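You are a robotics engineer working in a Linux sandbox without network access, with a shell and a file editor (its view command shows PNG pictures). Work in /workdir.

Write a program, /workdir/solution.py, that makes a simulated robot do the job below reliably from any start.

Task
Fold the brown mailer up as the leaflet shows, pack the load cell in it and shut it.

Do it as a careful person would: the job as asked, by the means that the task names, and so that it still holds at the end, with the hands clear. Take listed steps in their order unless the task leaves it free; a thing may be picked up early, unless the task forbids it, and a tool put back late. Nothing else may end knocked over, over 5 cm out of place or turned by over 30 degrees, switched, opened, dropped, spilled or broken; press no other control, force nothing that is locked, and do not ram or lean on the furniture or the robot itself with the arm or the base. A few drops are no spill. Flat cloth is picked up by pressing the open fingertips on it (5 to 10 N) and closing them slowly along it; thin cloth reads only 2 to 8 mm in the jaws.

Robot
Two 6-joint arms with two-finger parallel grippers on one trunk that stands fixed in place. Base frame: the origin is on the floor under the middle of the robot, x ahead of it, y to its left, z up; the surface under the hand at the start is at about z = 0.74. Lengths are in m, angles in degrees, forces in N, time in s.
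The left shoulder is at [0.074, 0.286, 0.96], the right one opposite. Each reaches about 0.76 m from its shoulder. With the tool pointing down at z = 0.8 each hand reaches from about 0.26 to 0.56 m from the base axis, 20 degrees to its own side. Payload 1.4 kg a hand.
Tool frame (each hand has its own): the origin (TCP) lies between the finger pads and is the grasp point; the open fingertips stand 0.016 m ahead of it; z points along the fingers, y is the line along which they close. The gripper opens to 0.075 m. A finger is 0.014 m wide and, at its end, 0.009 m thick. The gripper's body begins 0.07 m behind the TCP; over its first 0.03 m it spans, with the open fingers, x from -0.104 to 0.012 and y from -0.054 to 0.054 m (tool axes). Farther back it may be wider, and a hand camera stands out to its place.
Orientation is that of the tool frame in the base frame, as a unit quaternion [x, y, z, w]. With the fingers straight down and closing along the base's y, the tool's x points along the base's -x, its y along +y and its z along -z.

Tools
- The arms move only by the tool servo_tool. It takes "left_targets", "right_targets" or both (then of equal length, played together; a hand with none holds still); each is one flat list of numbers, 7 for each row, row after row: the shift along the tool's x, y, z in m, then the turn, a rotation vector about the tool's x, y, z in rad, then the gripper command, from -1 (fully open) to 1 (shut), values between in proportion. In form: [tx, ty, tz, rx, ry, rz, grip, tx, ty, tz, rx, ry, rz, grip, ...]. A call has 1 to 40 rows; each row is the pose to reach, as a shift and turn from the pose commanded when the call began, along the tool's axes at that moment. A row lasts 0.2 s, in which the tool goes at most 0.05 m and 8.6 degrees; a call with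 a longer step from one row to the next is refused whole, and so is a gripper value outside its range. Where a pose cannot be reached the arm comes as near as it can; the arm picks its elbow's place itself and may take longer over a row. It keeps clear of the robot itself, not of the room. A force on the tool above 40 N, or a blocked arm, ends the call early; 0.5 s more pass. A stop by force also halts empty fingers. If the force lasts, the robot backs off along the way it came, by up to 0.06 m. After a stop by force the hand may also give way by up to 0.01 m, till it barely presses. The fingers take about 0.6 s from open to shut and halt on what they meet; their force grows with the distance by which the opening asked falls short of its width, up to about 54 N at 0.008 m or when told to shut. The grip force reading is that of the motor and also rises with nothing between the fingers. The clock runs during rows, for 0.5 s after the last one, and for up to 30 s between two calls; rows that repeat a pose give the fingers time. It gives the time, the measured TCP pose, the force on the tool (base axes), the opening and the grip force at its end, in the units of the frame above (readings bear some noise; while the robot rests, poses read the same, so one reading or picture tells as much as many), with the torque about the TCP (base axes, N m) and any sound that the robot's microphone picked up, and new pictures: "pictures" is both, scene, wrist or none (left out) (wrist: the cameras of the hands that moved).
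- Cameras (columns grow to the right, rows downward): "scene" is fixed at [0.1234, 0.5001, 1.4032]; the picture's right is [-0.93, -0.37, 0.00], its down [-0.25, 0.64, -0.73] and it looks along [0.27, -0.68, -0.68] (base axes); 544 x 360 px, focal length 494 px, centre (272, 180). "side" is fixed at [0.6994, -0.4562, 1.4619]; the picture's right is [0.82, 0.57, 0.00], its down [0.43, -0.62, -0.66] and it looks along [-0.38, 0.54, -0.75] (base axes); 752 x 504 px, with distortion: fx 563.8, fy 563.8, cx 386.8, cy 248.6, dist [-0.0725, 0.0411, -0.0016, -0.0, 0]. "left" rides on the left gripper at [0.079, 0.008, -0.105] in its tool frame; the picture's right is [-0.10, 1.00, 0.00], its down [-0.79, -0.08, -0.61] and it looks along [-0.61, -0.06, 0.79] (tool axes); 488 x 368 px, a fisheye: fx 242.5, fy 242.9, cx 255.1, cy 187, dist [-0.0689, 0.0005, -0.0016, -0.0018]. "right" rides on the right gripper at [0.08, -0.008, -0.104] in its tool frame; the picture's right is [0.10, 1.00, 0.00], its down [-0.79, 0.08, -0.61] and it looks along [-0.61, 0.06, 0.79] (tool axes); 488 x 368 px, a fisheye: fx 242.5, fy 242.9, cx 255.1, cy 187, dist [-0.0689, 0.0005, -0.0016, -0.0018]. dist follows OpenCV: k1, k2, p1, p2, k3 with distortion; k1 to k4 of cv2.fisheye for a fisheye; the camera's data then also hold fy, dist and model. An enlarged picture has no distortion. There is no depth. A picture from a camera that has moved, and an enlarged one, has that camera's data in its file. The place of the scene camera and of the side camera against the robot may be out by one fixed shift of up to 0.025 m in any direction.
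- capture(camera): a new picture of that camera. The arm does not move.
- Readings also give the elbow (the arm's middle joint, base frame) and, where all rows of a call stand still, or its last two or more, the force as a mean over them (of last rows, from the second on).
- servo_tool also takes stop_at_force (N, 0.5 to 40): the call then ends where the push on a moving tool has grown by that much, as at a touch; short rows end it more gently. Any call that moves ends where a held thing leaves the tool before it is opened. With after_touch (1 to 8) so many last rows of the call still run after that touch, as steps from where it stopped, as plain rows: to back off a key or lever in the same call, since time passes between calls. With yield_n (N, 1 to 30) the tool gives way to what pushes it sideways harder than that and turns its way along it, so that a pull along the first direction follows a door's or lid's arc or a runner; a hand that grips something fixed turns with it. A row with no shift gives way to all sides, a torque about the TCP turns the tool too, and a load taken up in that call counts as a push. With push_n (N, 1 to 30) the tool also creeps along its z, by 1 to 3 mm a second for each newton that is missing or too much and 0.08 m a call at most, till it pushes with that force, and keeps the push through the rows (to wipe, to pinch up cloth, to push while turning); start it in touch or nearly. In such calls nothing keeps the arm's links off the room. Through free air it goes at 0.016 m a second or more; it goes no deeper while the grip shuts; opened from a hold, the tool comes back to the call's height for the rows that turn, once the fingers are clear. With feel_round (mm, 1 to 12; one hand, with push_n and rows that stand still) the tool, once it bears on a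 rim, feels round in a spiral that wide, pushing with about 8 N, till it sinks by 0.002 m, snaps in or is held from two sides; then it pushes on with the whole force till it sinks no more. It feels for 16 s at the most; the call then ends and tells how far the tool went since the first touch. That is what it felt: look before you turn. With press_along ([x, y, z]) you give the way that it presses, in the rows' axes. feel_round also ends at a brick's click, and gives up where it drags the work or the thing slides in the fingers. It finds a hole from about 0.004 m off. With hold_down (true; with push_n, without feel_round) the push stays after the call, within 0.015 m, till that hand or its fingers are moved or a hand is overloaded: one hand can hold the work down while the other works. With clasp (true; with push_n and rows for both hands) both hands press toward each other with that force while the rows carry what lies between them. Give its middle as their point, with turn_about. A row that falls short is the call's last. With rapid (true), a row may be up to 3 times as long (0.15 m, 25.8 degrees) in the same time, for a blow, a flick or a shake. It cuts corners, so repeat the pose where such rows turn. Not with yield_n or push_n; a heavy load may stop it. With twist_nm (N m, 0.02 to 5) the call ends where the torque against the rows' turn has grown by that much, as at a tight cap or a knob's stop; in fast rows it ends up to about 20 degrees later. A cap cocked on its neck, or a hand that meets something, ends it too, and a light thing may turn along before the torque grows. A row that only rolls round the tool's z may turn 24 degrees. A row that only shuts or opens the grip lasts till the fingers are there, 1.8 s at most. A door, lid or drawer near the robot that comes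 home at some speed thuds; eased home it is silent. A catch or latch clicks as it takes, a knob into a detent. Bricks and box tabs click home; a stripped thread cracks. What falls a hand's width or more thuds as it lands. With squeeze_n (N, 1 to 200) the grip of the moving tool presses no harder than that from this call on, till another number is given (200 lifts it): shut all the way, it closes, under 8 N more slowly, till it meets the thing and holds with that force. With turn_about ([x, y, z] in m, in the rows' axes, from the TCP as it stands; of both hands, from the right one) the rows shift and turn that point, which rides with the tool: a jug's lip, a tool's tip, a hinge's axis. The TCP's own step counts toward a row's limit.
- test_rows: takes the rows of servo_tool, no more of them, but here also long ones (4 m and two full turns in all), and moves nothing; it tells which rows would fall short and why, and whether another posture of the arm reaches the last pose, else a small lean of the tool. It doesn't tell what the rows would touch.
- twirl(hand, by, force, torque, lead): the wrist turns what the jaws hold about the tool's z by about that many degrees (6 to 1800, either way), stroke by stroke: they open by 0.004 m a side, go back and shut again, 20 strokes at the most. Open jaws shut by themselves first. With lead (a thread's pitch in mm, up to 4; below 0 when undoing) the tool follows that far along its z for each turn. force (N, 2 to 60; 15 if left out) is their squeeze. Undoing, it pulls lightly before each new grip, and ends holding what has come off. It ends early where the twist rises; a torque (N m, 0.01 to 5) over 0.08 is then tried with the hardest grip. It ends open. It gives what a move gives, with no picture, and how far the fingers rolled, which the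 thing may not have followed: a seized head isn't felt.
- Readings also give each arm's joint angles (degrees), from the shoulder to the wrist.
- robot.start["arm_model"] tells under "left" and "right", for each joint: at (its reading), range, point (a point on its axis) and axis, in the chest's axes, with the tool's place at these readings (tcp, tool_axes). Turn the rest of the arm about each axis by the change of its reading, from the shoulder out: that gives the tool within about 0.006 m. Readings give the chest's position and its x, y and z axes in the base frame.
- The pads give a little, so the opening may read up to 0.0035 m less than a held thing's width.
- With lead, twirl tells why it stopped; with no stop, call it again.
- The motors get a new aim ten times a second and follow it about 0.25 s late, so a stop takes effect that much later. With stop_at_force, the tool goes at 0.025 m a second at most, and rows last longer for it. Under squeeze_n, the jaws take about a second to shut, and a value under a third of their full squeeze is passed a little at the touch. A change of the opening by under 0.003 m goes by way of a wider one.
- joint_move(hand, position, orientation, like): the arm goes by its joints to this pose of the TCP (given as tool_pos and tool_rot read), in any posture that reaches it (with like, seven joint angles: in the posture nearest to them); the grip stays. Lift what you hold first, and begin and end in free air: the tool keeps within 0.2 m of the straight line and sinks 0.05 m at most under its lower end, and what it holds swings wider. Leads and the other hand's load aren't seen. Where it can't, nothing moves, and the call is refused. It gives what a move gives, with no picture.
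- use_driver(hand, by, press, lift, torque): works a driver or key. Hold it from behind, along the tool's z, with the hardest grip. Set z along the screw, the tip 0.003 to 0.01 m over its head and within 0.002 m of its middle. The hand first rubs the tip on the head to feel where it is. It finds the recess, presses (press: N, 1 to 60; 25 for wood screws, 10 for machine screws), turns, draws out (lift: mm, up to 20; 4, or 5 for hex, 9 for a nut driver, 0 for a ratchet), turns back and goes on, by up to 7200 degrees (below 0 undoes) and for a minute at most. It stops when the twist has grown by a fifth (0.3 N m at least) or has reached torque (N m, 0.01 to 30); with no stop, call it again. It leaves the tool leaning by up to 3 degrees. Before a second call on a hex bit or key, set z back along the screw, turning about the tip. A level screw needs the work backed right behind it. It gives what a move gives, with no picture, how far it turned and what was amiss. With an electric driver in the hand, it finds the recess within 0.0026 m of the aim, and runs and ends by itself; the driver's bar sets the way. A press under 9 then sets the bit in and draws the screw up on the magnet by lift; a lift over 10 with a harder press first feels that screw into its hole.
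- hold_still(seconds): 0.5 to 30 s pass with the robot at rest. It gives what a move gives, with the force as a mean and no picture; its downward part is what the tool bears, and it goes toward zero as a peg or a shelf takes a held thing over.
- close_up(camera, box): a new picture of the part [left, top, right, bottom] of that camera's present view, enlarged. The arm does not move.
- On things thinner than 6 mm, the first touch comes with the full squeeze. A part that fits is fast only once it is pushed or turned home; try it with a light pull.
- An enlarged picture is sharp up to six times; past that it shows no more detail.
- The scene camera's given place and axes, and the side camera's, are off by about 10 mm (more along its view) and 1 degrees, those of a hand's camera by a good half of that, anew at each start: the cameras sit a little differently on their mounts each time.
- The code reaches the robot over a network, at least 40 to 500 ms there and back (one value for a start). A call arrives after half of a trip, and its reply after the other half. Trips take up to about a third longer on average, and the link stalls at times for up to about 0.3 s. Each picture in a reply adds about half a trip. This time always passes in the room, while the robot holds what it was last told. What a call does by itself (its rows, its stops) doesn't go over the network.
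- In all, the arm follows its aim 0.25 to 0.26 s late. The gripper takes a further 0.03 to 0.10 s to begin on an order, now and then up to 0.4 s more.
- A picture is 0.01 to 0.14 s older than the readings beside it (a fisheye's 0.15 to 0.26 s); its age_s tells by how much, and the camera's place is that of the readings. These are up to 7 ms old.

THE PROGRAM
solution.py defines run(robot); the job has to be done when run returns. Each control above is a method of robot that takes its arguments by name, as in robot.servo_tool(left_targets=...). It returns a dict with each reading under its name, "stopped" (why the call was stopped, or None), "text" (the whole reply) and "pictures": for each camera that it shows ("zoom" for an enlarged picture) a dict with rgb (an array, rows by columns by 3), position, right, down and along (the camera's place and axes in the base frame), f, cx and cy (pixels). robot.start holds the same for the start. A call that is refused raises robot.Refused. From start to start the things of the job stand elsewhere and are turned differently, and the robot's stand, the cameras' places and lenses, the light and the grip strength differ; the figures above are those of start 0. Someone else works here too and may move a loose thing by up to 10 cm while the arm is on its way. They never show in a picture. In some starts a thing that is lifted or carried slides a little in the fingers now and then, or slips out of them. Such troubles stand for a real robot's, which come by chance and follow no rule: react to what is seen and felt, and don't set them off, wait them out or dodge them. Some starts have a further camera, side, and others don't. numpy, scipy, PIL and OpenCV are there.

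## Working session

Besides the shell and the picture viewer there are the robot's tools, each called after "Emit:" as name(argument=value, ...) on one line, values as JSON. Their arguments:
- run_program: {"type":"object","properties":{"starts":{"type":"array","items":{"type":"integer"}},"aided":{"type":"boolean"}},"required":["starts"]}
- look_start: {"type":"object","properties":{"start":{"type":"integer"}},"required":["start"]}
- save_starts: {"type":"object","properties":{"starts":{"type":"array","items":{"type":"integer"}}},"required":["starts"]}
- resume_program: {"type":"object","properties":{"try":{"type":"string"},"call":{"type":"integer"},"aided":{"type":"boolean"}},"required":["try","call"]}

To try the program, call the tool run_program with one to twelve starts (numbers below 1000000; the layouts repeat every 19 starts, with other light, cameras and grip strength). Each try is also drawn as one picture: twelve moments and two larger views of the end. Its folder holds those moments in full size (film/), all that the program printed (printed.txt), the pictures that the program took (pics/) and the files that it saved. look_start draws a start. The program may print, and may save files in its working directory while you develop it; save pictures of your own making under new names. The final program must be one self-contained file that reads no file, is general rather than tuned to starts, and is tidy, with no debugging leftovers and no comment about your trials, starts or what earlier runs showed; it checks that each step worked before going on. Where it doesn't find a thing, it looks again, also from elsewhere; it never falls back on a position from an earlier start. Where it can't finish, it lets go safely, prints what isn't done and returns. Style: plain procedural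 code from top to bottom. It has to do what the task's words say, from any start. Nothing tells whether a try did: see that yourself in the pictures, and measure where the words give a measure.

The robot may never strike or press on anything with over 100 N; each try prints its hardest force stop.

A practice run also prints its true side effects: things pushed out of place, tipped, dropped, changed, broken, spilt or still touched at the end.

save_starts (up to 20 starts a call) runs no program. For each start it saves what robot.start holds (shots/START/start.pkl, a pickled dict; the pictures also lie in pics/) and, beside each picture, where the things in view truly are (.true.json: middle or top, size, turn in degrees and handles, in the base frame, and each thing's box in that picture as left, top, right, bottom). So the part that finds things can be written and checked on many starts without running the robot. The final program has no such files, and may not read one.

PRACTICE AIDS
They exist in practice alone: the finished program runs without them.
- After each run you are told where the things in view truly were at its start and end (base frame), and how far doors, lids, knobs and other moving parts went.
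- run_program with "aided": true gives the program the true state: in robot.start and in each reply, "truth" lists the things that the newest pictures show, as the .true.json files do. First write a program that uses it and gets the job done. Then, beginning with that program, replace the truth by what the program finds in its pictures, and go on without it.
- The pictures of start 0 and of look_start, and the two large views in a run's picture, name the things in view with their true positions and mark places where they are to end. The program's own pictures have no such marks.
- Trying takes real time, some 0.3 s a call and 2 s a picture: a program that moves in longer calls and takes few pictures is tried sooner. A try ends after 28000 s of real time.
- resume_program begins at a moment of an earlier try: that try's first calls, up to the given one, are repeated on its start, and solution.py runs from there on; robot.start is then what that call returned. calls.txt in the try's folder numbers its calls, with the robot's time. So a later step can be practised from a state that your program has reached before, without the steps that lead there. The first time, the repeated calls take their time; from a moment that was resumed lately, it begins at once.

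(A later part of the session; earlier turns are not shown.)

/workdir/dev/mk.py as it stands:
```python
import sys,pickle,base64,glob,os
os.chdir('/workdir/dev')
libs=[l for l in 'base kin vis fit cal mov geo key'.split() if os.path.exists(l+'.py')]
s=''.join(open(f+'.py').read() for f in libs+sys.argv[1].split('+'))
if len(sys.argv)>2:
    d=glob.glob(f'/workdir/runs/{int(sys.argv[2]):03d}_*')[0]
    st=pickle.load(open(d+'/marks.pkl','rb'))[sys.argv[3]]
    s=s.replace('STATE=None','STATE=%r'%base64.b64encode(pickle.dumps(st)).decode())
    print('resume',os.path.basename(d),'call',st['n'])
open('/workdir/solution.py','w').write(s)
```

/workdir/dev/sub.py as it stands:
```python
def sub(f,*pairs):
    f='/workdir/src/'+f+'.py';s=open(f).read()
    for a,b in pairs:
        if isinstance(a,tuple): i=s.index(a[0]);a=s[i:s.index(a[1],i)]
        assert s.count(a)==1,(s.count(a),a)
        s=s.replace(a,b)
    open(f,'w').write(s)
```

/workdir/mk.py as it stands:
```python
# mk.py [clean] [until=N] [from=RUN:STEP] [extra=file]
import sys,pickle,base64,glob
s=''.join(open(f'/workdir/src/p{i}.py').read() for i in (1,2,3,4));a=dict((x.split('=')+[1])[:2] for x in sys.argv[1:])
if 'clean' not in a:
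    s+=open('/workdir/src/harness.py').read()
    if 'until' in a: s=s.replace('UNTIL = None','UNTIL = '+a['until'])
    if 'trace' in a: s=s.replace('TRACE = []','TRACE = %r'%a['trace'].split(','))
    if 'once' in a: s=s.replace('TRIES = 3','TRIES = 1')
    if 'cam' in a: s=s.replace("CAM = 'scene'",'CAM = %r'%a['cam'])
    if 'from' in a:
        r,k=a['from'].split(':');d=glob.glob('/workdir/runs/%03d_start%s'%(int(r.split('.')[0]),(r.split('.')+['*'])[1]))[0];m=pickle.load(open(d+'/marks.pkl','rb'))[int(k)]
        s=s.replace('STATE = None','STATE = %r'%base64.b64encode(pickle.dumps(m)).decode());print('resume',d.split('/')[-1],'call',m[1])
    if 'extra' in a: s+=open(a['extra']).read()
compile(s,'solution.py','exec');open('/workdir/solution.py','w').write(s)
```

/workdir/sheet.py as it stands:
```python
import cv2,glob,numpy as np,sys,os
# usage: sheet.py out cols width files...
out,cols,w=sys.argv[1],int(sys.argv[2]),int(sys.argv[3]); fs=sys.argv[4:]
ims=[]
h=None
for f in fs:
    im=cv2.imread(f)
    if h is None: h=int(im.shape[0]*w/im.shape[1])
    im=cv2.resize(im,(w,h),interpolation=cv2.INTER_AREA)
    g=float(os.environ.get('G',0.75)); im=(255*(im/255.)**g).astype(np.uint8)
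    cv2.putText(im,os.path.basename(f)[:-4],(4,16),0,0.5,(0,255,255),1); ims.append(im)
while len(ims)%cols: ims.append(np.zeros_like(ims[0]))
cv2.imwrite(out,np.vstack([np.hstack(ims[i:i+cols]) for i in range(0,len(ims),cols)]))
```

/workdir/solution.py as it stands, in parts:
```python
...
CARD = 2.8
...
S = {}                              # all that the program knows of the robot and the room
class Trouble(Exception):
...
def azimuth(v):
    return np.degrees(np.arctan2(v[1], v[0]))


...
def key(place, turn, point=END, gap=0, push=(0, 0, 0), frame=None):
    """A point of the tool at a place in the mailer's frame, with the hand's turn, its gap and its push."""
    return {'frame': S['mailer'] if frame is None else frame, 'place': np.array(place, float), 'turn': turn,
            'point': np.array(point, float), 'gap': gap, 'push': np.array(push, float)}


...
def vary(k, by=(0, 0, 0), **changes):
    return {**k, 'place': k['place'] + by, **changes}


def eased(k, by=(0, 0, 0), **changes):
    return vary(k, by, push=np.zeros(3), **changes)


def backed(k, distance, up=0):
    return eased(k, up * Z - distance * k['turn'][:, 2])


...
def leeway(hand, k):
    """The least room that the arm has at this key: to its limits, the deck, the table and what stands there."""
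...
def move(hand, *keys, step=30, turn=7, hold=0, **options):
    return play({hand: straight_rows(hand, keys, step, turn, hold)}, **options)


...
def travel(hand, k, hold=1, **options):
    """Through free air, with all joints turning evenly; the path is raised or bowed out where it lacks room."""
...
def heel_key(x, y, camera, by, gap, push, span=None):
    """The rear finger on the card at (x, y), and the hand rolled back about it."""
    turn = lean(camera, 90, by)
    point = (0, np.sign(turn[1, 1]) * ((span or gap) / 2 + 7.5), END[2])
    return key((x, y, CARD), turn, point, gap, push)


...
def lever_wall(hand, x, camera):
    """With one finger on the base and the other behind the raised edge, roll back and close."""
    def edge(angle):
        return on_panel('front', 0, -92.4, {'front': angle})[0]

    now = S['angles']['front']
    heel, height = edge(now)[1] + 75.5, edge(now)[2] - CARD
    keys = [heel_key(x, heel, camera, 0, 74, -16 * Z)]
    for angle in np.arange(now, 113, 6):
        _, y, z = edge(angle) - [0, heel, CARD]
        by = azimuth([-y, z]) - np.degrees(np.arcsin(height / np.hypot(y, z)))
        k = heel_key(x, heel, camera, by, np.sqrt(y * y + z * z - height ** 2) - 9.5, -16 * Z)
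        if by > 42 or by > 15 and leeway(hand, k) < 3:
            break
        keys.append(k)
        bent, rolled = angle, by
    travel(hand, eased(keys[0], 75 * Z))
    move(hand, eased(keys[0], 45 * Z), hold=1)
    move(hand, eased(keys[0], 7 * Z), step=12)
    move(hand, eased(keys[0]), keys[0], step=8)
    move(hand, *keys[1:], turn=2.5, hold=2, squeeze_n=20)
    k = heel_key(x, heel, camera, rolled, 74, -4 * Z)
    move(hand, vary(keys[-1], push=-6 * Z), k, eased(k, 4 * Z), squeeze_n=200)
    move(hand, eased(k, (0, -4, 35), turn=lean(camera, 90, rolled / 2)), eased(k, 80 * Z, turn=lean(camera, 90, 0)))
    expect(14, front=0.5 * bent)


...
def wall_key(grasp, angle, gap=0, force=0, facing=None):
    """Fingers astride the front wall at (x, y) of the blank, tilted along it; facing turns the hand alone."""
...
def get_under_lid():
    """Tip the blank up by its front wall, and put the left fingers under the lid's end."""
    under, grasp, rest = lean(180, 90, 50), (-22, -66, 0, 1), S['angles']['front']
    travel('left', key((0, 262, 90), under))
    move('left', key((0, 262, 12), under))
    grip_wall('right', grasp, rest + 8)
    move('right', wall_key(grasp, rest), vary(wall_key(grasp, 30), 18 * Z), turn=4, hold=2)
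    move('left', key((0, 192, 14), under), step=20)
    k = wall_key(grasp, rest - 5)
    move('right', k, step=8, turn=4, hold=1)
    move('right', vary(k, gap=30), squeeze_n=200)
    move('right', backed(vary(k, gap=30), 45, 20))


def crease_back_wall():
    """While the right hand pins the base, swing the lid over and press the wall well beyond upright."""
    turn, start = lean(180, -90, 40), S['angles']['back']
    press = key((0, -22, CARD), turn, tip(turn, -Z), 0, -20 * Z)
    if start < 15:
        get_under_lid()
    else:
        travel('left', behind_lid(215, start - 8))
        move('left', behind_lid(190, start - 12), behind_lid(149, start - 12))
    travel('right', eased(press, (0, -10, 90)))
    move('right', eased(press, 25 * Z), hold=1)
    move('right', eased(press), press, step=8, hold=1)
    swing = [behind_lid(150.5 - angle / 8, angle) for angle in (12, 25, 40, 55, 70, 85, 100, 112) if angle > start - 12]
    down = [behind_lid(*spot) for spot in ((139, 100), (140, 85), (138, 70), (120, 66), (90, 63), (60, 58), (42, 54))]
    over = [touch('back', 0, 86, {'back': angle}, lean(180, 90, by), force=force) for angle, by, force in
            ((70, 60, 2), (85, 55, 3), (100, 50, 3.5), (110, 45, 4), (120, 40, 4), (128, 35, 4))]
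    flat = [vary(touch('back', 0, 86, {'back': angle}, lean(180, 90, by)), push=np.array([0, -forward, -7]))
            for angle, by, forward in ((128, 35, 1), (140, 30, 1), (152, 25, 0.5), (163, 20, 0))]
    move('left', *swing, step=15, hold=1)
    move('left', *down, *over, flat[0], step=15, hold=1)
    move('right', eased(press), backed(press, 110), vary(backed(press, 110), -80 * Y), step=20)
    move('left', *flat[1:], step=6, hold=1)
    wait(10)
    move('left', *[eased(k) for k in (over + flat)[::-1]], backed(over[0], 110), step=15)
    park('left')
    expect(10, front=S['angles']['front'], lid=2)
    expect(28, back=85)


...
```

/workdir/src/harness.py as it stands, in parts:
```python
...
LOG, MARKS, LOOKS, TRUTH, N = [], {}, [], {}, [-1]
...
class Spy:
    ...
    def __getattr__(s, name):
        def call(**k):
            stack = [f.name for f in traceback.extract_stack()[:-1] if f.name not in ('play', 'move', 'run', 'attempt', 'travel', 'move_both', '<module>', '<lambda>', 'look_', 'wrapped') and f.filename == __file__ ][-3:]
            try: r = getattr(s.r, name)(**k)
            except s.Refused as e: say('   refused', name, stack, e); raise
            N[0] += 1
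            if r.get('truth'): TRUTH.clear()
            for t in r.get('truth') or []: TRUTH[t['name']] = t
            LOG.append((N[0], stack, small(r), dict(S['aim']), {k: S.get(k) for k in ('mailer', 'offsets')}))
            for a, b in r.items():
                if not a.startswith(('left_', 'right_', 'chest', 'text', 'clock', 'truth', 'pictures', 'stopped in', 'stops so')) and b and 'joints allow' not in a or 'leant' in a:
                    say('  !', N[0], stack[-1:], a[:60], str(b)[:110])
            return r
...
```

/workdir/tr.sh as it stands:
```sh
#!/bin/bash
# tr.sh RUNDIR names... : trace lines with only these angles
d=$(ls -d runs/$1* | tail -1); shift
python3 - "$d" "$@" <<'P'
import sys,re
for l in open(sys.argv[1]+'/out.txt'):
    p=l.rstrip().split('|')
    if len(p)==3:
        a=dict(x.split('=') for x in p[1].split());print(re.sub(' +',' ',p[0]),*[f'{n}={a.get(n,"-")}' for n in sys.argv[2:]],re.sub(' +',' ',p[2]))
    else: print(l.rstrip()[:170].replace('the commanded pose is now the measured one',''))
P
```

View /tmp/s.png

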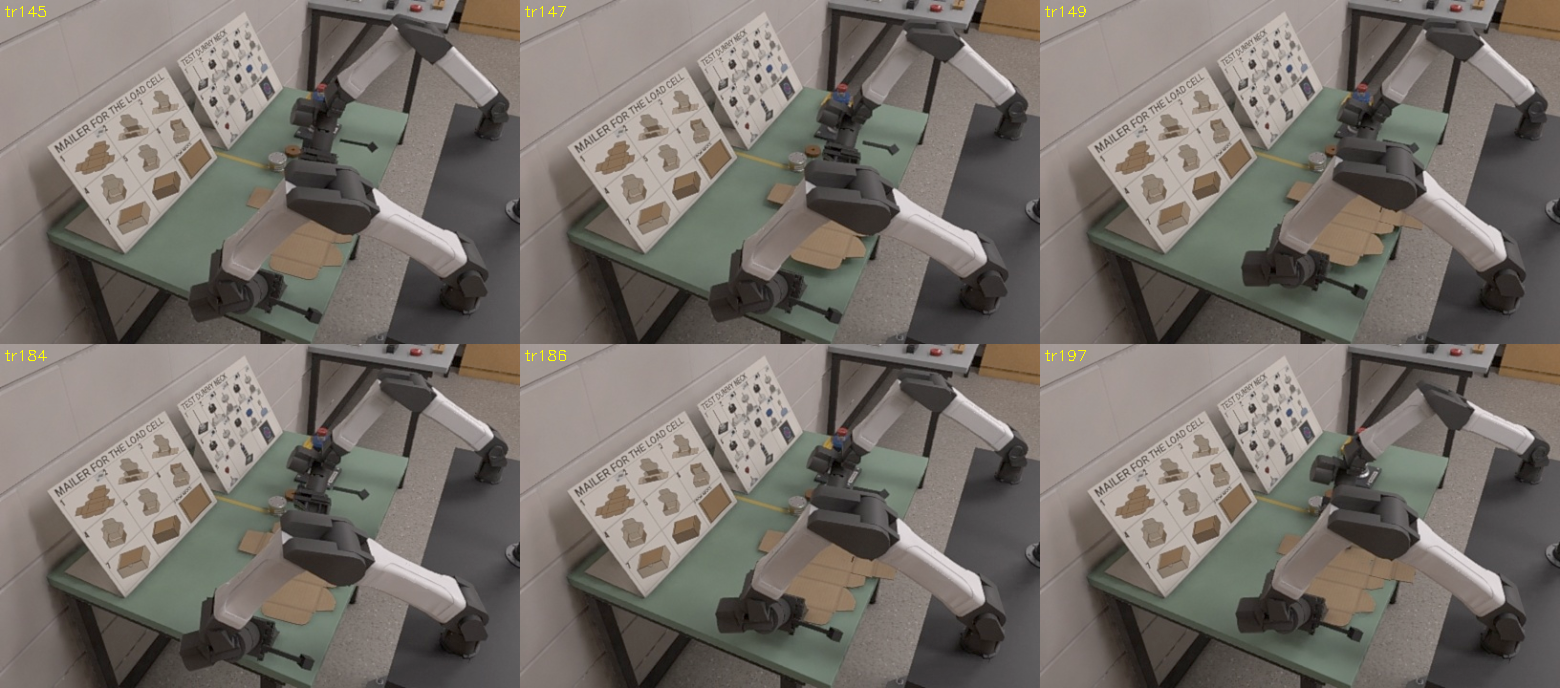

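```bash
cd /workdir; cat dev/forces.py; python3 - <<'P'
import pickle,glob,numpy as np
np.set_printoptions(precision=1,suppress=True)
for d in ['075_start5','073_start7','073_start5']:
    L=pickle.load(open(f'runs/{d}/log.pkl','rb'))
    for e in L:
        if e[1] and e[1][-1] in('lever_wall',) and 'left_wrist_force' in e[2]:
            f=np.array(e[2]['left_wrist_force'])
            if np.linalg.norm(f)>14: print(d,e[0],f,e[2]['left_opening'],e[2]['left_grip_force'],(e[2]['stopped'] or '')[:18],np.array(e[2]['left_ft_torque']))
P
```

```text
exec(open('/workdir/dev/ld.py').read())
for run in sys.argv[2:]:
    LOG=pickle.load(open(rundir(run)+'/log.pkl','rb'))
    for e in LOG:
        n,stack,r=e[:3]
        if 'left_wrist_force' not in r: continue
        for h in HANDS:
            f=np.array(r[h+'_wrist_force'])
            if norm(f)>float(sys.argv[1]) or r.get('stopped') and 'force' in r['stopped'] and h in r['stopped']:
                print(run,n,stack[-1],h[0],f,'|F| %.0f'%norm(f),np.array(r[h+'_joint angles']),'g%.0f'%(r[h+'_opening']*1000),'STOP' if r.get('stopped') else '')
075_start5 59 [-1.3  0.9 14.5] 0.075 0.0  [-0.3 -0.5  0. ]
075_start5 60 [-2.1  1.8 15.1] 0.0575 0.1  [-0.3 -0.3  0. ]
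075_start5 68 [-4.2  0.  15.5] 0.0738 0.0  [-0.2 -0.6  0.1]
075_start5 69 [-2.7  3.2 14.8] 0.0541 0.0  [-0.3 -0.4 -0. ]
075_start5 77 [-1.2  0.2 14.9] 0.0742 0.0  [-0.4 -0.5  0. ]
075_start5 92 [-1.1 -0.3 14.1] 0.0749 0.0  [-0.3 -0.6  0. ]
075_start5 93 [-4.6  2.4 14.5] 0.0499 0.0  [-0.3 -0.3 -0.1]
075_start5 101 [-0.3 -0.5 14.2] 0.0744 0.0  [-0.4 -0.6  0. ]
075_start5 102 [-3.2  1.6 14.7] 0.0426 0.0  [-0.3 -0.3 -0. ]
073_start7 108 [-2.   3.3 15.1] 0.0748 0.0  [-0.2 -0.7 -0.1]
073_start7 109 [ 0.  -1.3 14.9] 0.0473 1.5  [ 0.  -0.1 -0. ]
073_start7 117 [-0.4 -0.5 15.5] 0.0743 0.3  [-0.1 -0.6  0. ]
073_start7 132 [-0.1  0.3 14.8] 0.075 0.3  [-0.1 -0.6  0. ]
073_start5 71 [-2.5  1.1 14.6] 0.0749 0.1  [-0.3 -0.6  0. ]
073_start5 72 [-2.1  1.6 14.8] 0.0588 0.0  [-0.4 -0.4 -0. ]
073_start5 80 [-2.   0.4 15. ] 0.0738 0.0  [-0.4 -0.6  0. ]
073_start5 81 [ 0.   0.6 14.4] 0.0528 0.0  [-0.2 -0.4  0.1]
073_start5 89 [-0.2 -0.3 15.4] 0.0743 0.1  [-0.4 -0.6 -0. ]
073_start5 90 [-4.1  2.  15.1] 0.0499 0.0  [-0.3 -0.3 -0.1]
073_start5 98 [ 0.   1.1 14.4] 0.0744 0.1  [-0.3 -0.5  0. ]
073_start5 99 [-15.1   5.4  17.5] 0.0446 0.1  [-0.6 -0.8 -0.1]
073_start5 107 [ 0.3 -0.9 14.2] 0.0741 0.1  [-0.4 -0.5  0. ]
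073_start5 122 [ 0.3  1.1 14.9] 0.0748 0.0  [-0.4 -0.5  0. ]
073_start5 148 [-0.2 -0.2 14.3] 0.0744 0.0  [-0.3 -0.6  0.1]
073_start5 149 [-4.3  0.8 15. ] 0.0308 0.1  [-0.2 -0.2 -0.1]
```

```bash
cd /workdir; python3 - <<'P'
exec(open('dev/sub.py').read())
sub('p4',(("    now = S['angles']['front']\n    heel, height","    travel(hand, eased(keys[0], 75 * Z))"),
'''    def reach(angle):
        """The roll and the gap that keep the edge at one spot of the outer finger."""
        _, y, z = edge(angle) - [0, heel, CARD]
        return (azimuth([-y, z]) - np.degrees(np.arcsin(height / np.hypot(y, z))),
                np.sqrt(y * y + z * z - height ** 2) - 9.5)

    now = S['angles']['front']
    heel, height = edge(now)[1] + 75.5, edge(now)[2] - CARD
    lag = 5 * (now > 18)            # the jaws are quicker than the arm, and would jam a steep wall
    keys = [heel_key(x, heel, camera, 0, 74, -16 * Z)]
    for angle in np.arange(now, 113, 6):
        by = reach(angle)[0]
        k = heel_key(x, heel, camera, by, reach(angle - lag)[1], -16 * Z)
        if by > 42 or by > 15 and leeway(hand, k) < 3:
            break
        keys.append(k)
        bent, rolled = angle, by
    keys.append(heel_key(x, heel, camera, *reach(bent), -16 * Z))
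'''),
(("    move('right', wall_key(grasp, rest), vary(wall_key(grasp, 30), 18 * Z)","\n\ndef crease_back_wall"),
'''    move('right', wall_key(grasp, rest), vary(wall_key(grasp, 30), 18 * Z),
         vary(wall_key(grasp, min(rest - 22, 30)), 36 * Z), turn=4, hold=2)
    move('left', key((0, 192, 14), under), step=20, hold=1)
    k = wall_key(grasp, rest - 8)
    move('right', vary(k, 10 * Z), k, step=8, turn=4, hold=1)
    k = vary(k, gap=30)
    move('right', k, hold=1, squeeze_n=200)
    move('right', backed(k, 40), backed(k, 55, 25), hold=1)
'''))
P
python3 - <<'P'
import re
s=open('/workdir/dev/dry2.py').read()
P
export OMP_NUM_THREADS=1; (timeout 500 python3 dev/dry2.py 0 5 > /tmp/a.txt 2>&1) & timeout 500 python3 dev/dry2.py 17 14; wait; cat /tmp/a.txt; python3 mk.py trace=crease_back_wall,fold_flap,shut_lid,square_front; python3 -m pyflakes solution.py 2>&1 | head
```

```text
17 [415. 210. -89.] 285 calls 2103 rows 63s wedgel lev lev gripl0/96 gripr-25/66 gripr0/64 gripl0/86 cell
     deck=12(r:raise_back_wall/carry_to:[298]) neck=10(r:raise_back_wall/crease_back_wall/get_under_lid:[347]) hands=9(r:fold_ears/fold_ear:[421]) card=-5(r:pack_cell/carry_cell:[77]) l:fold_ear:419~6 l:lift_side:473~8 l:fold_wings:694~8 l:fold_wings:695~4 l:fold_wings:703~8 l:fold_wing:643~6 l:fold_wing:644~4 l:leave_wing:662~6 l:leave_wing:663~8 l:fold_flap:723~6
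14 [415. 210. -89.] 300 calls 2186 rows 81s cell slide slide wedgel lev lev gripl0/66 gripr0/64 gripl0/86 cell
     neck=8(r:shut_lid/park/travel:[756]) hands=9(r:fold_ears/fold_ear:[421]) cell=-2(r:raise_back_wall/crease_back_wall:[368]) card=-5(r:pack_cell/carry_cell:[77]) l:fold_ear:419~6 l:lift_side:473~8 l:fold_wings:694~8 l:fold_wings:695~4 l:fold_wings:703~8 l:fold_wing:643~6 l:fold_wing:644~4 l:leave_wing:662~6 l:leave_wing:663~8 l:fold_flap:723~6
0 [415.  40. -89.] 304 calls 2256 rows 78s cell slide wedger lev lev gripl0/71 gripr0/61 gripr0/63 gripl0/63 cell
     deck=-1(l:raise_back_wall/carry_to/grip_wall:[241]) hands=10(r:fold_ears/fold_ear:[421]) cell=4(r:raise_right_side/lift_side:[474]) card=-9(r:pack_cell/carry_cell:[77])
5 [415. 210. -89.] 282 calls 2104 rows 56s wedgel lev lev lev gripl0/55 gripr0/61 gripl0/93 cell
     neck=9(r:set_cell_aside/park/travel:[98]) hands=9(r:fold_ears/fold_ear:[421]) card=-5(r:pack_cell/carry_cell:[77]) l:fold_ear:419~6 l:lift_side:473~8 l:fold_wings:694~8 l:fold_wings:695~4 l:fold_wings:703~8 l:fold_wing:643~6 l:fold_wing:644~4 l:leave_wing:662~6 l:leave_wing:663~8 l:fold_flap:723~6
python3.13: No module named pyflakes
```

```bash
cd /workdir; python3 - <<'P'
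exec(open('dev/sub.py').read())
sub('harness',("            N[0] += 1\n","            N[0] += 1\n            if MARKS and N[0] - MARKS[max(MARKS)][1] > BUDGET: raise RuntimeError('budget')\n"),("UNTIL = None\n","UNTIL = None\nBUDGET = 190\n"))
s=open('mk.py').read()
s=s.replace("    if 'once' in a","    if 'budget' in a: s=s.replace('BUDGET = 190','BUDGET = '+a['budget'])\n    if 'once' in a")
open('mk.py','w').write(s)
P
python3 mk.py trace=crease_back_wall,fold_flap,shut_lid,square_front
```

```text
(no output)
```

Emit:
run_program(starts=[10,12,7,0,5], aided=true)

```text
start 10: the program ran to its end; ended at 865 s after 408 calls; force stops 1, the hardest at 40 N; side effects: none; picture: runs/076_start10/film.png
truly, at the start (base frame, m): brown mailer middle [0.4, 0.043, 0.741], turned -73.0 degrees; load cell middle [0.547, -0.141, 0.758], turned 27.0 degrees; brown mailer inside top [0.404, 0.044, 0.743], turned -73.0 degrees; brown mailer left front ear middle [0.31, 0.108, 0.741], turned to -0.0 degrees (shut 90.0, open 0.0); red cable nut middle [0.435, -0.377, 0.897], turned -90.0 degrees; brown mailer left outer wall middle [0.371, 0.137, 0.741], turned to -0.0 degrees (shut 90.0, open 0.0); cable bushing middle [0.435, -0.377, 0.881], turned -90.0 degrees; brown mailer left wall top middle [0.363, 0.163, 0.741], turned to -0.0 degrees (shut 90.0, open 0.0); brown mailer front wall middle [0.335, 0.023, 0.741], turned to 0.0 degrees (shut 90.0, open 0.0); blue head plate middle [0.435, -0.377, 0.869], turned -90.0 degrees; brown mailer left inner wall middle [0.355, 0.189, 0.741], turned to -0.0 degrees (shut 90.0, open 0.0); rubber middle [0.435, -0.377, 0.855], turned -90.0 degrees; neck disc middle [0.435, -0.377, 0.842], turned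 -90.0 degrees; brown mailer left back ear middle [0.438, 0.148, 0.741], turned to 0.0 degrees (shut 90.0, open 0.0); rubber middle [0.435, -0.377, 0.83], turned -90.0 degrees; brown mailer back wall middle [0.466, 0.064, 0.741], turned to -0.0 degrees (shut 90.0, open 0.0)
truly, at the end (base frame, m): brown mailer middle [0.458, -0.167, 0.741], turned 32.0 degrees; load cell middle [0.606, -0.148, 0.758], turned 32.0 degrees; brown mailer inside top [0.456, -0.163, 0.743], turned 32.0 degrees; red cable nut middle [0.435, -0.377, 0.897], turned -90.0 degrees; cable bushing middle [0.435, -0.377, 0.881], turned -90.0 degrees; blue head plate middle [0.435, -0.377, 0.869], turned -90.0 degrees; rubber middle [0.435, -0.377, 0.855], turned -90.0 degrees; neck disc middle [0.435, -0.377, 0.842], turned -90.0 degrees; rubber middle [0.435, -0.377, 0.83], turned -90.0 degrees; neck disc middle [0.435, -0.377, 0.817], turned -90.0 degrees; brown mailer front wall middle [0.489, -0.216, 0.761], turned to 53.1 degrees (shut 90.0, open 0.0); brown mailer tuck flap middle [0.423, -0.111, 0.894], turned to -0.0 degrees (shut 90.0, open 0.0); rubber middle [0.435, -0.377, 0.805], turned -90.0 degrees; cracked rubber middle [0.476, -0.252, 0.748], turned -93.0 degrees; neck disc middle [0.435, -0.377, 0.792], turned -90.0 degrees; brown mailer lid middle [0.428, -0.118, 0.832], turned to -0.4 degrees (shut 90.0, open 0.0)
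truly, parts that move: brown mailer left front ear turns from 90 (shut) to 0 (open) degrees: -0 at the start, -0 to -0 on the way, 0 at the end; brown mailer left outer wall turns from 90 (shut) to 0 (open) degrees: -0 at the start, -0 to 0.9 on the way, 0 at the end; brown mailer left wall top turns from 90 (shut) to 0 (open) degrees: -0 at the start, -0.1 to -0 on the way, 0 at the end; brown mailer front wall turns from 90 (shut) to 0 (open) degrees: 0 at the start, 0 to 97.6 on the way, 53.1 at the end; brown mailer left inner wall turns from 90 (shut) to 0 (open) degrees: -0 at the start, -0 to -0 on the way, -0 at the end; brown mailer left back ear turns from 90 (shut) to 0 (open) degrees: 0 at the start, -6.6 to 0.3 on the way, -5.8 at the end; brown mailer back wall turns from 90 (shut) to 0 (open) degrees: -0 at the start, -0 to 139.1 on the way, 138.7 at the end; brown mailer left lid wing turns from 90 (shut) to 0 (open) degrees: 0 at the start, 0 to 0.3 on the way, 0.2 at the end

start 12: the program ran to its end; ended at 668 s after 294 calls; force stops 0; side effects: none; picture: runs/076_start12/film.png
truly, at the start (base frame, m): brown mailer middle [0.39, 0.06, 0.741], turned -1.0 degrees; load cell middle [0.379, -0.176, 0.758], turned -19.0 degrees; brown mailer inside top [0.39, 0.064, 0.743], turned -1.0 degrees; brown mailer left back ear middle [0.303, 0.128, 0.741], turned to 0.0 degrees (shut 90.0, open 0.0); brown mailer left outer wall middle [0.292, 0.061, 0.741], turned to -0.0 degrees (shut 90.0, open 0.0); brown mailer left wall top middle [0.265, 0.062, 0.741], turned to -0.0 degrees (shut 90.0, open 0.0); brown mailer back wall middle [0.391, 0.128, 0.741], turned to -0.0 degrees (shut 90.0, open 0.0); brown mailer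 left inner wall middle [0.238, 0.062, 0.741], turned to -0.0 degrees (shut 90.0, open 0.0); brown mailer left lid wing middle [0.313, 0.197, 0.741], turned to 0.0 degrees (shut 90.0, open 0.0); brown mailer left front ear middle [0.301, -0.006, 0.741], turned to -0.0 degrees (shut 90.0, open 0.0); brown mailer lid middle [0.393, 0.195, 0.741], turned to -0.0 degrees (shut 90.0, open 0.0); brown mailer front wall middle [0.389, -0.008, 0.741], turned to 0.0 degrees (shut 90.0, open 0.0); brown mailer right back ear middle [0.48, 0.125, 0.741], turned to 0.0 degrees (shut 90.0, open 0.0); cracked rubber middle [0.515, -0.287, 0.748], turned -90.0 degrees; brown mailer tuck flap middle [0.394, 0.258, 0.741], turned to -0.0 degrees (shut 90.0, open 0.0); brown mailer right front ear middle [0.478, -0.008, 0.741], turned to -0.0 degrees (shut 90.0, open 0.0)
truly, at the end (base frame, m): brown mailer middle [0.456, -0.222, 0.741], turned 33.0 degrees; load cell middle [0.606, -0.204, 0.758], turned -6.0 degrees; brown mailer inside top [0.454, -0.219, 0.743], turned 33.0 degrees; brown mailer left lid wing middle [0.358, -0.217, 0.832], turned to 0.1 degrees (shut 90.0, open 0.0); brown mailer tuck flap middle [0.42, -0.166, 0.894], turned to -0.6 degrees (shut 90.0, open 0.0); brown mailer lid middle [0.425, -0.174, 0.832], turned to -0.2 degrees (shut 90.0, open 0.0); brown mailer left back ear middle [0.356, -0.23, 0.764], turned to -1.1 degrees (shut 90.0, open 0.0); brown mailer back wall middle [0.43, -0.182, 0.766], turned to 81.8 degrees (shut 90.0, open 0.0); brown mailer left outer wall middle [0.373, -0.275, 0.742], turned to 0.0 degrees (shut 90.0, open 0.0); brown mailer left front ear middle [0.415, -0.322, 0.756], turned to -0.0 degrees (shut 90.0, open 0.0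); brown mailer left wall top middle [0.35, -0.29, 0.742], turned to -0.0 degrees (shut 90.0, open 0.0); brown mailer right lid wing middle [0.492, -0.132, 0.832], turned to 0.2 degrees (shut 90.0, open 0.0); brown mailer left inner wall middle [0.327, -0.305, 0.742], turned to -0.0 degrees (shut 90.0, open 0.0); brown mailer front wall middle [0.49, -0.275, 0.757], turned to 38.6 degrees (shut 90.0, open 0.0); cracked rubber middle [0.516, -0.289, 0.748], turned -90.0 degrees; blue head plate middle [0.485, -0.427, 0.869], turned -90.0 degrees
truly, parts that move: brown mailer left back ear turns from 90 (shut) to 0 (open) degrees: 0 at the start, -6.6 to 0.6 on the way, -1.1 at the end; brown mailer left outer wall turns from 90 (shut) to 0 (open) degrees: -0 at the start, -0 to 0.6 on the way, 0 at the end; brown mailer left wall top turns from 90 (shut) to 0 (open) degrees: -0 at the start, -0.1 to -0 on the way, -0 at the end; brown mailer back wall turns from 90 (shut) to 0 (open) degrees: -0 at the start, -0 to 139.2 on the way, 81.8 at the end; brown mailer left inner wall turns from 90 (shut) to 0 (open) degrees: -0 at the start, -0.1 to -0 on the way, -0 at the end; brown mailer left lid wing turns from 90 (shut) to 0 (open) degrees: 0 at the start, 0 to 0.1 on the way, 0.1 at the end; brown mailer left front ear turns from 90 (shut) to 0 (open) degrees: -0 at the start, -0 to -0 on the way, -0 at the end; brown mailer lid turns from 90 (shut) to 0 (open) degrees: -0 at the start, -3.5 to 9.7 on the way, -0.2 at the end

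start 7: the program ran to its end; ended at 688 s after 293 calls; force stops 1, the hardest at 40 N; side effects: none; picture: runs/076_start7/film.png
truly, at the start (base frame, m): brown mailer middle [0.331, 0.088, 0.741], turned -96.0 degrees; load cell middle [0.33, -0.127, 0.758], turned 154.0 degrees; brown mailer inside top [0.335, 0.087, 0.743], turned -96.0 degrees; brown mailer right inner wall middle [0.315, -0.064, 0.741], turned to -0.0 degrees (shut 90.0, open 0.0); brown mailer left wall top middle [0.344, 0.213, 0.741], turned to -0.0 degrees (shut 90.0, open 0.0); brown mailer left outer wall middle [0.341, 0.185, 0.741], turned to -0.0 degrees (shut 90.0, open 0.0); brown mailer left inner wall middle [0.347, 0.24, 0.741], turned to -0.0 degrees (shut 90.0, open 0.0); brown mailer right wall top middle [0.318, -0.038, 0.741], turned to -0.0 degrees (shut 90.0, open 0.0); brown mailer left front ear middle [0.274, 0.183, 0.741], turned to -0.0 degrees (shut 90.0, open 0.0); brown mailer right outer wall middle [0.321, -0.01, 0.741], turned to -0.0 degrees (shut 90.0, open 0.0); brown mailer left back ear middle [0.407, 0.169, 0.741], turned to 0.0 degrees (shut 90.0, open 0.0); brown mailer right back ear middle [0.388, -0.007, 0.741], turned to 0.0 degrees (shut 90.0, open 0.0); brown mailer right front ear middle [0.255, 0.007, 0.741], turned to -0.0 degrees (shut 90.0, open 0.0); cracked rubber middle [0.415, -0.187, 0.748], turned -90.0 degrees; brown mailer front wall middle [0.263, 0.095, 0.741], turned to 0.0 degrees (shut 90.0, open 0.0); brown mailer back wall middle [0.399, 0.08, 0.741], turned to -0.0 degrees (shut 90.0, open 0.0)
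truly, at the end (base frame, m): brown mailer middle [0.428, -0.107, 0.741], turned 32.0 degrees; load cell middle [0.572, -0.128, 0.758], turned -90.0 degrees; brown mailer inside top [0.426, -0.104, 0.743], turned 32.0 degrees; brown mailer left lid wing middle [0.331, -0.102, 0.832], turned to 0.2 degrees (shut 90.0, open 0.0); brown mailer tuck flap middle [0.393, -0.052, 0.895], turned to 0.1 degrees (shut 90.0, open 0.0); brown mailer lid middle [0.398, -0.06, 0.832], turned to -0.1 degrees (shut 90.0, open 0.0); brown mailer left back ear middle [0.328, -0.115, 0.764], turned to -1.1 degrees (shut 90.0, open 0.0); brown mailer left front ear middle [0.385, -0.204, 0.759], turned to 0.0 degrees (shut 90.0, open 0.0); brown mailer left outer wall middle [0.345, -0.16, 0.742], turned to 0.1 degrees (shut 90.0, open 0.0); brown mailer back wall middle [0.402, -0.067, 0.766], turned to 82.3 degrees (shut 90.0, open 0.0); brown mailer left wall top middle [0.322, -0.175, 0.742], turned to 0.0 degrees (shut 90.0, open 0.0); brown mailer left inner wall middle [0.299, -0.189, 0.742], turned to -0.0 degrees (shut 90.0, open 0.0); brown mailer front wall middle [0.46, -0.158, 0.76], turned to 48.7 degrees (shut 90.0, open 0.0); brown mailer right lid wing middle [0.464, -0.017, 0.832], turned to 0.1 degrees (shut 90.0, open 0.0); cracked rubber middle [0.43, -0.204, 0.748], turned -88.0 degrees; red cable nut middle [0.385, -0.327, 0.897], turned -90.0 degrees
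truly, parts that move: brown mailer right inner wall turns from 90 (shut) to 0 (open) degrees: -0 at the start, -0 to -0 on the way, -0 at the end; brown mailer left wall top turns from 90 (shut) to 0 (open) degrees: -0 at the start, -0 to -0 on the way, 0 at the end; brown mailer left outer wall turns from 90 (shut) to 0 (open) degrees: -0 at the start, -0 to 1 on the way, 0.1 at the end; brown mailer left inner wall turns from 90 (shut) to 0 (open) degrees: -0 at the start, -0 to -0 on the way, -0 at the end; brown mailer right wall top turns from 90 (shut) to 0 (open) degrees: -0 at the start, -0 to 0.3 on the way, 0.3 at the end; brown mailer left front ear turns from 90 (shut) to 0 (open) degrees: -0 at the start, -0 to -0 on the way, 0 at the end; brown mailer right outer wall turns from 90 (shut) to 0 (open) degrees: -0 at the start, -0 to 0.8 on the way, 0.1 at the end; brown mailer left back ear turns from 90 (shut) to 0 (open) degrees: 0 at the start, -6.9 to 0.4 on the way, -1.1 at the end

start 0: the program ran to its end; ended at 1226 s after 473 calls; force stops 2, the hardest at 40 N; side effects: none; picture: runs/076_start0/film.png
truly, at the start (base frame, m): brown mailer middle [0.294, -0.034, 0.741], turned -102.0 degrees; load cell middle [0.368, -0.214, 0.758], turned 69.0 degrees; brown mailer inside top [0.298, -0.035, 0.743], turned -102.0 degrees; brown mailer right inner wall middle [0.262, -0.183, 0.741], turned to -0.0 degrees (shut 90.0, open 0.0); brown mailer left front ear middle [0.247, 0.067, 0.741], turned to -0.0 degrees (shut 90.0, open 0.0); red cable nut middle [0.385, -0.477, 0.897], turned -90.0 degrees; brown mailer left outer wall middle [0.315, 0.062, 0.741], turned to -0.0 degrees (shut 90.0, open 0.0); cable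 bushing middle [0.385, -0.477, 0.881], turned -90.0 degrees; brown mailer left wall top middle [0.321, 0.089, 0.741], turned to -0.0 degrees (shut 90.0, open 0.0); brown mailer right wall top middle [0.267, -0.157, 0.741], turned to -0.0 degrees (shut 90.0, open 0.0); blue head plate middle [0.385, -0.477, 0.869], turned -90.0 degrees; brown mailer front wall middle [0.227, -0.019, 0.741], turned to 0.0 degrees (shut 90.0, open 0.0); brown mailer left inner wall middle [0.326, 0.116, 0.741], turned to -0.0 degrees (shut 90.0, open 0.0); rubber middle [0.385, -0.477, 0.855], turned -90.0 degrees; cracked rubber middle [0.415, -0.337, 0.748], turned -90.0 degrees; brown mailer right outer wall middle [0.273, -0.13, 0.741], turned to -0.0 degrees (shut 90.0, open 0.0)
truly, at the end (base frame, m): brown mailer middle [0.47, 0.026, 0.741], turned -81.0 degrees; load cell middle [0.543, -0.236, 0.758], turned 36.0 degrees; brown mailer inside top [0.474, 0.026, 0.743], turned -81.0 degrees; red cable nut middle [0.385, -0.477, 0.897], turned -90.0 degrees; cable bushing middle [0.385, -0.477, 0.881], turned -90.0 degrees; blue head plate middle [0.385, -0.477, 0.869], turned -90.0 degrees; rubber middle [0.385, -0.477, 0.855], turned -90.0 degrees; neck disc middle [0.385, -0.477, 0.842], turned -90.0 degrees; rubber middle [0.385, -0.477, 0.83], turned -90.0 degrees; neck disc middle [0.385, -0.477, 0.817], turned -90.0 degrees; rubber middle [0.385, -0.477, 0.805], turned -90.0 degrees; neck disc middle [0.385, -0.477, 0.792], turned -90.0 degrees; cracked rubber middle [0.415, -0.337, 0.748], turned -90.0 degrees; brown mailer left inner wall middle [0.447, 0.177, 0.742], turned to 0.4 degrees (shut 90.0, open 0.0); brown mailer left wall top middle [0.451, 0.15, 0.742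], turned to 0.6 degrees (shut 90.0, open 0.0); brown mailer left front ear middle [0.418, 0.094, 0.77], turned to 73.7 degrees (shut 90.0, open 0.0)
truly, parts that move: brown mailer right inner wall turns from 90 (shut) to 0 (open) degrees: -0 at the start, -0.1 to -0 on the way, -0 at the end; brown mailer left front ear turns from 90 (shut) to 0 (open) degrees: -0 at the start, -0 to 135.8 on the way, 73.7 at the end; brown mailer left outer wall turns from 90 (shut) to 0 (open) degrees: -0 at the start, -0.9 to 1 on the way, 0 at the end; brown mailer left wall top turns from 90 (shut) to 0 (open) degrees: -0 at the start, -0 to 0.7 on the way, 0.6 at the end; brown mailer right wall top turns from 90 (shut) to 0 (open) degrees: -0 at the start, -0.1 to -0 on the way, -0 at the end; brown mailer front wall turns from 90 (shut) to 0 (open) degrees: 0 at the start, 0 to 110.2 on the way, 57.8 at the end; brown mailer left inner wall turns from 90 (shut) to 0 (open) degrees: -0 at the start, -0 to 0.5 on the way, 0.4 at the end; brown mailer right outer wall turns from 90 (shut) to 0 (open) degrees: -0 at the start, -0 to 1.1 on the way, 0.5 at the end

start 5: the program ran to its end; ended at 772 s after 327 calls; force stops 0; side effects: none; picture: runs/076_start5/film.png
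truly, at the start (base frame, m): brown mailer middle [0.508, 0.215, 0.741], turned -124.0 degrees; load cell middle [0.585, -0.058, 0.758], turned -114.0 degrees; brown mailer inside top [0.511, 0.213, 0.743], turned -124.0 degrees; brown mailer right front ear middle [0.403, 0.178, 0.741], turned to -0.0 degrees (shut 90.0, open 0.0); brown mailer front wall middle [0.451, 0.252, 0.741], turned to 0.0 degrees (shut 90.0, open 0.0); red cable nut middle [0.535, -0.277, 0.897], turned -90.0 degrees; cable bushing middle [0.535, -0.277, 0.881], turned -90.0 degrees; blue head plate middle [0.535, -0.277, 0.869], turned -90.0 degrees; rubber middle [0.535, -0.277, 0.855], turned -90.0 degrees; brown mailer right outer wall middle [0.454, 0.133, 0.741], turned to -0.0 degrees (shut 90.0, open 0.0); brown mailer right wall top middle [0.438, 0.11, 0.741], turned to -0.0 degrees (shut 90.0, open 0.0); neck disc middle [0.535, -0.277, 0.842], turned -90.0 degrees; brown mailer right inner wall middle [0.423, 0.087, 0.741], turned to -0.0 degrees (shut 90.0, open 0.0); rubber middle [0.535, -0.277, 0.83], turned -90.0 degrees; neck disc middle [0.535, -0.277, 0.817], turned -90.0 degrees; rubber middle [0.535, -0.277, 0.805], turned -90.0 degrees
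truly, at the end (base frame, m): brown mailer middle [0.496, 0.208, 0.742], turned -77.0 degrees; load cell middle [0.585, -0.058, 0.758], turned -114.0 degrees; brown mailer inside top [0.5, 0.209, 0.743], turned -77.0 degrees; red cable nut middle [0.535, -0.277, 0.897], turned -90.0 degrees; cable bushing middle [0.535, -0.277, 0.881], turned -90.0 degrees; blue head plate middle [0.535, -0.277, 0.869], turned -90.0 degrees; brown mailer left front ear middle [0.438, 0.268, 0.771], turned to 85.0 degrees (shut 90.0, open 0.0); rubber middle [0.535, -0.277, 0.855], turned -90.0 degrees; brown mailer left lid wing middle [0.521, 0.284, 0.835], turned to 67.8 degrees (shut 90.0, open 0.0); neck disc middle [0.535, -0.277, 0.842], turned -90.0 degrees; rubber middle [0.535, -0.277, 0.83], turned -90.0 degrees; brown mailer left inner wall middle [0.461, 0.357, 0.742], turned to 0.4 degrees (shut 90.0, open 0.0); neck disc middle [0.535, -0.277, 0.817], turned -90.0 degrees; brown mailer left wall top middle [0.467, 0.33, 0.742], turned to 1.3 degrees (shut 90.0, open 0.0); rubber middle [0.535, -0.277, 0.805], turned -90.0 degrees; brown mailer tuck flap middle [0.561, 0.223, 0.894], turned to -0.7 degrees (shut 90.0, open 0.0)
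truly, parts that move: brown mailer right front ear turns from 90 (shut) to 0 (open) degrees: -0 at the start, -0 to -0 on the way, 0 at the end; brown mailer front wall turns from 90 (shut) to 0 (open) degrees: 0 at the start, 0 to 93.2 on the way, 52.2 at the end; brown mailer right outer wall turns from 90 (shut) to 0 (open) degrees: -0 at the start, -0 to 1 on the way, 0.8 at the end; brown mailer right wall top turns from 90 (shut) to 0 (open) degrees: -0 at the start, -0 to -0 on the way, -0 at the end; brown mailer right inner wall turns from 90 (shut) to 0 (open) degrees: -0 at the start, -0 to -0 on the way, -0 at the end; brown mailer left front ear turns from 90 (shut) to 0 (open) degrees: -0 at the start, -0 to 157.8 on the way, 85 at the end; brown mailer left outer wall turns from 90 (shut) to 0 (open) degrees: -0 at the start, -1.9 to 0.9 on the way, -0.3 at the end; brown mailer back wall turns from 90 (shut) to 0 (open) degrees: -0 at the start, -0.1 to 140.7 on the way, 81.7 at the end
```

```bash
cd /workdir; ./tr.sh 076_start12 back lid | sed -n '4,100p' | grep -v "r\[.*g30\|r\[.*g2\." | cut -c1-120 | head -48; python3 sheet.py /tmp/s.png 3 480 $(ls runs/076_start12/tr*.jpg | sed -n '12,14p')
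```

```text
== 2 set the load cell aside call 39 t 76.9 {'tape': -184, 'near': 244, 'left': 280, 'far': 644}
  42 disc True [-3. -5.] 0.84 [-2. -1.]
  45 disc True [3. 1.] 0.92 [1. 0.]
  54 disc True [-3.  1.] 0.77 [-2.4  0.7]
== 3 raise the front wall call 55 t 113.8
  58 look l [388  63   0] [-1.9  2.7  0.6]  q 0.99
  67 look l [389  62  -1] [-2.5  3.5  0.4] front=18/18 q 1.00
  76 look l [389  65  -1] [-0.6  4.4  0.5] front=19/19 q 0.99
  85 look l [389  66   0] [-1.8  3.2  0.5] front=20/19 q 1.00
  94 look l [389  76   0] [-1.6  4.1  1.1] front=23/22 q 1.00
  103 look l [390  96   1] [-1.3  4.6  0.4] front=46/24 q 0.86
== 4 raise the back wall call 103 t 228.2
  106 look r [388  96   1] [-2.6  5.4  0.3] front=24/24 q 0.96
  116 look r [412  10   6] [-2.   5.2  1.1] front=35/34 q 1.00
  119 look r [412  11   6] [-2.2  6.1  1.1] front=34/34 q 1.00
 122 crease_back_wall:1358 l[ -2 262 14] g0.1  back=- lid=-  [414 5 742] 5.0 0
 133 crease_back_wall:1358 l[ -2 194 13] g0.1  back=- lid=-  [410 8 790] 6.0 20
 142 crease_back_wall:1363 r[ 1 -15 36] g0.0  back=- lid=-  [413 8 751] 5.0 12
 144 crease_back_wall:1364 r[ 0 -20 0] g0.0  back=10 lid=8  [413 8 741] 5.0 0
 146 crease_back_wall:1371 l[ 0 -2 125] g0.1  back=105 lid=10  [413 8 741] 5.0 0
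 148 crease_back_wall:1372 l[ 0 23 35] g0.1  back=126 lid=-2  [413 8 741] 5.0 0
 150 crease_back_wall:1373 r[ 1 -166 92] g0.0  back=126 lid=-  [413 7 741] 5.0 0
 152 crease_back_wall:1374 l[ 0 11 19] g0.1  back=138 lid=-  [414 -10 741] 5.0 0
 155 crease_back_wall:1376 l[ -2 158 85] g0.1  back=82 lid=-  [415 -22 741] 5.0 0
  158 look r [414 -15   6] [-0.7  6.8  1.4] front=37/38 back=83/82 lid=-1/-0 q 0.97
 161 crease_back_wall:1361 l[ -1 98 137] g0.1  back=82 lid=-  [415 -22 741] 5.0 0
 164 crease_back_wall:1363 r[ 1 -15 34] g0.1  back=82 lid=-  [415 -22 741] 5.0 0
 166 crease_back_wall:1364 r[ -1 -21 0] g0.1  back=82 lid=-  [415 -22 741] 6.0 0
 168 crease_back_wall:1371 l[ -1 -4 123] g0.1  back=110 lid=2  [415 -22 741] 6.0 0
 170 crease_back_wall:1372 l[-2 31 24] g0.1  back=126 lid=-  [415 -22 741] 6.0 0
 172 crease_back_wall:1373 r[ 0 -166 92] g0.1  back=125 lid=-  [415 -22 741] 6.0 0
 174 crease_back_wall:1374 l[-2 12 16] g0.1  back=137 lid=-  [419 -40 741] 6.0 0
 177 crease_back_wall:1376 l[ -2 158 85] g0.1  back=82 lid=-  [423 -58 741] 6.0 0
  180 look r [421 -51   7] [-1.7  6.6  1. ] front=37/38 back=83/82 lid=-1/-0 q 0.99
 183 crease_back_wall:1361 l[ 2 97 137] g0.0  back=82 lid=-  [423 -58 741] 6.0 0
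 186 crease_back_wall:1363 r[ 2 -16 33] g0.0  back=82 lid=-  [423 -58 741] 6.0 0
 188 crease_back_wall:1364 r[ 0 -21 0] g0.0  back=82 lid=-  [422 -58 741] 6.0 0
 190 crease_back_wall:1371 l[ 0 -2 123] g0.0  back=109 lid=2  [422 -58 741] 6.0 0
 192 crease_back_wall:1372 l[-2 30 24] g0.0  back=126 lid=-2  [422 -58 741] 6.0 0
 194 crease_back_wall:1373 r[ -1 -166 91] g0.0  back=126 lid=-  [422 -58 741] 6.0 0
 196 crease_back_wall:1374 l[-2 16 16] g0.0  back=137 lid=-  [424 -72 741] 5.0 0
 199 crease_back_wall:1376 l[ -3 159 85] g0.0  back=82 lid=-  [425 -93 741] 4.0 0
  202 look r [425 -87   5] [0.3 6.3 1.4] front=37/38 back=82/82 lid=-1/-0 q 1.00
 205 crease_back_wall:1361 l[ 0 97 139] g0.0  back=82 lid=-  [425 -93 741] 4.0 0
 208 crease_back_wall:1363 r[ 1 -18 35] g0.4  back=82 lid=-  [425 -93 741] 4.0 0
 210 crease_back_wall:1364 r[ 0 -22 0] g0.4  back=82 lid=-  [425 -93 741] 4.0 0
 212 crease_back_wall:1371 l[ 1 -4 124] g0.0  back=110 lid=2  [425 -93 741] 4.0 0
 214 crease_back_wall:1372 l[-3 34 20] g0.0  back=124 lid=-  [425 -93 741] 4.0 0
```

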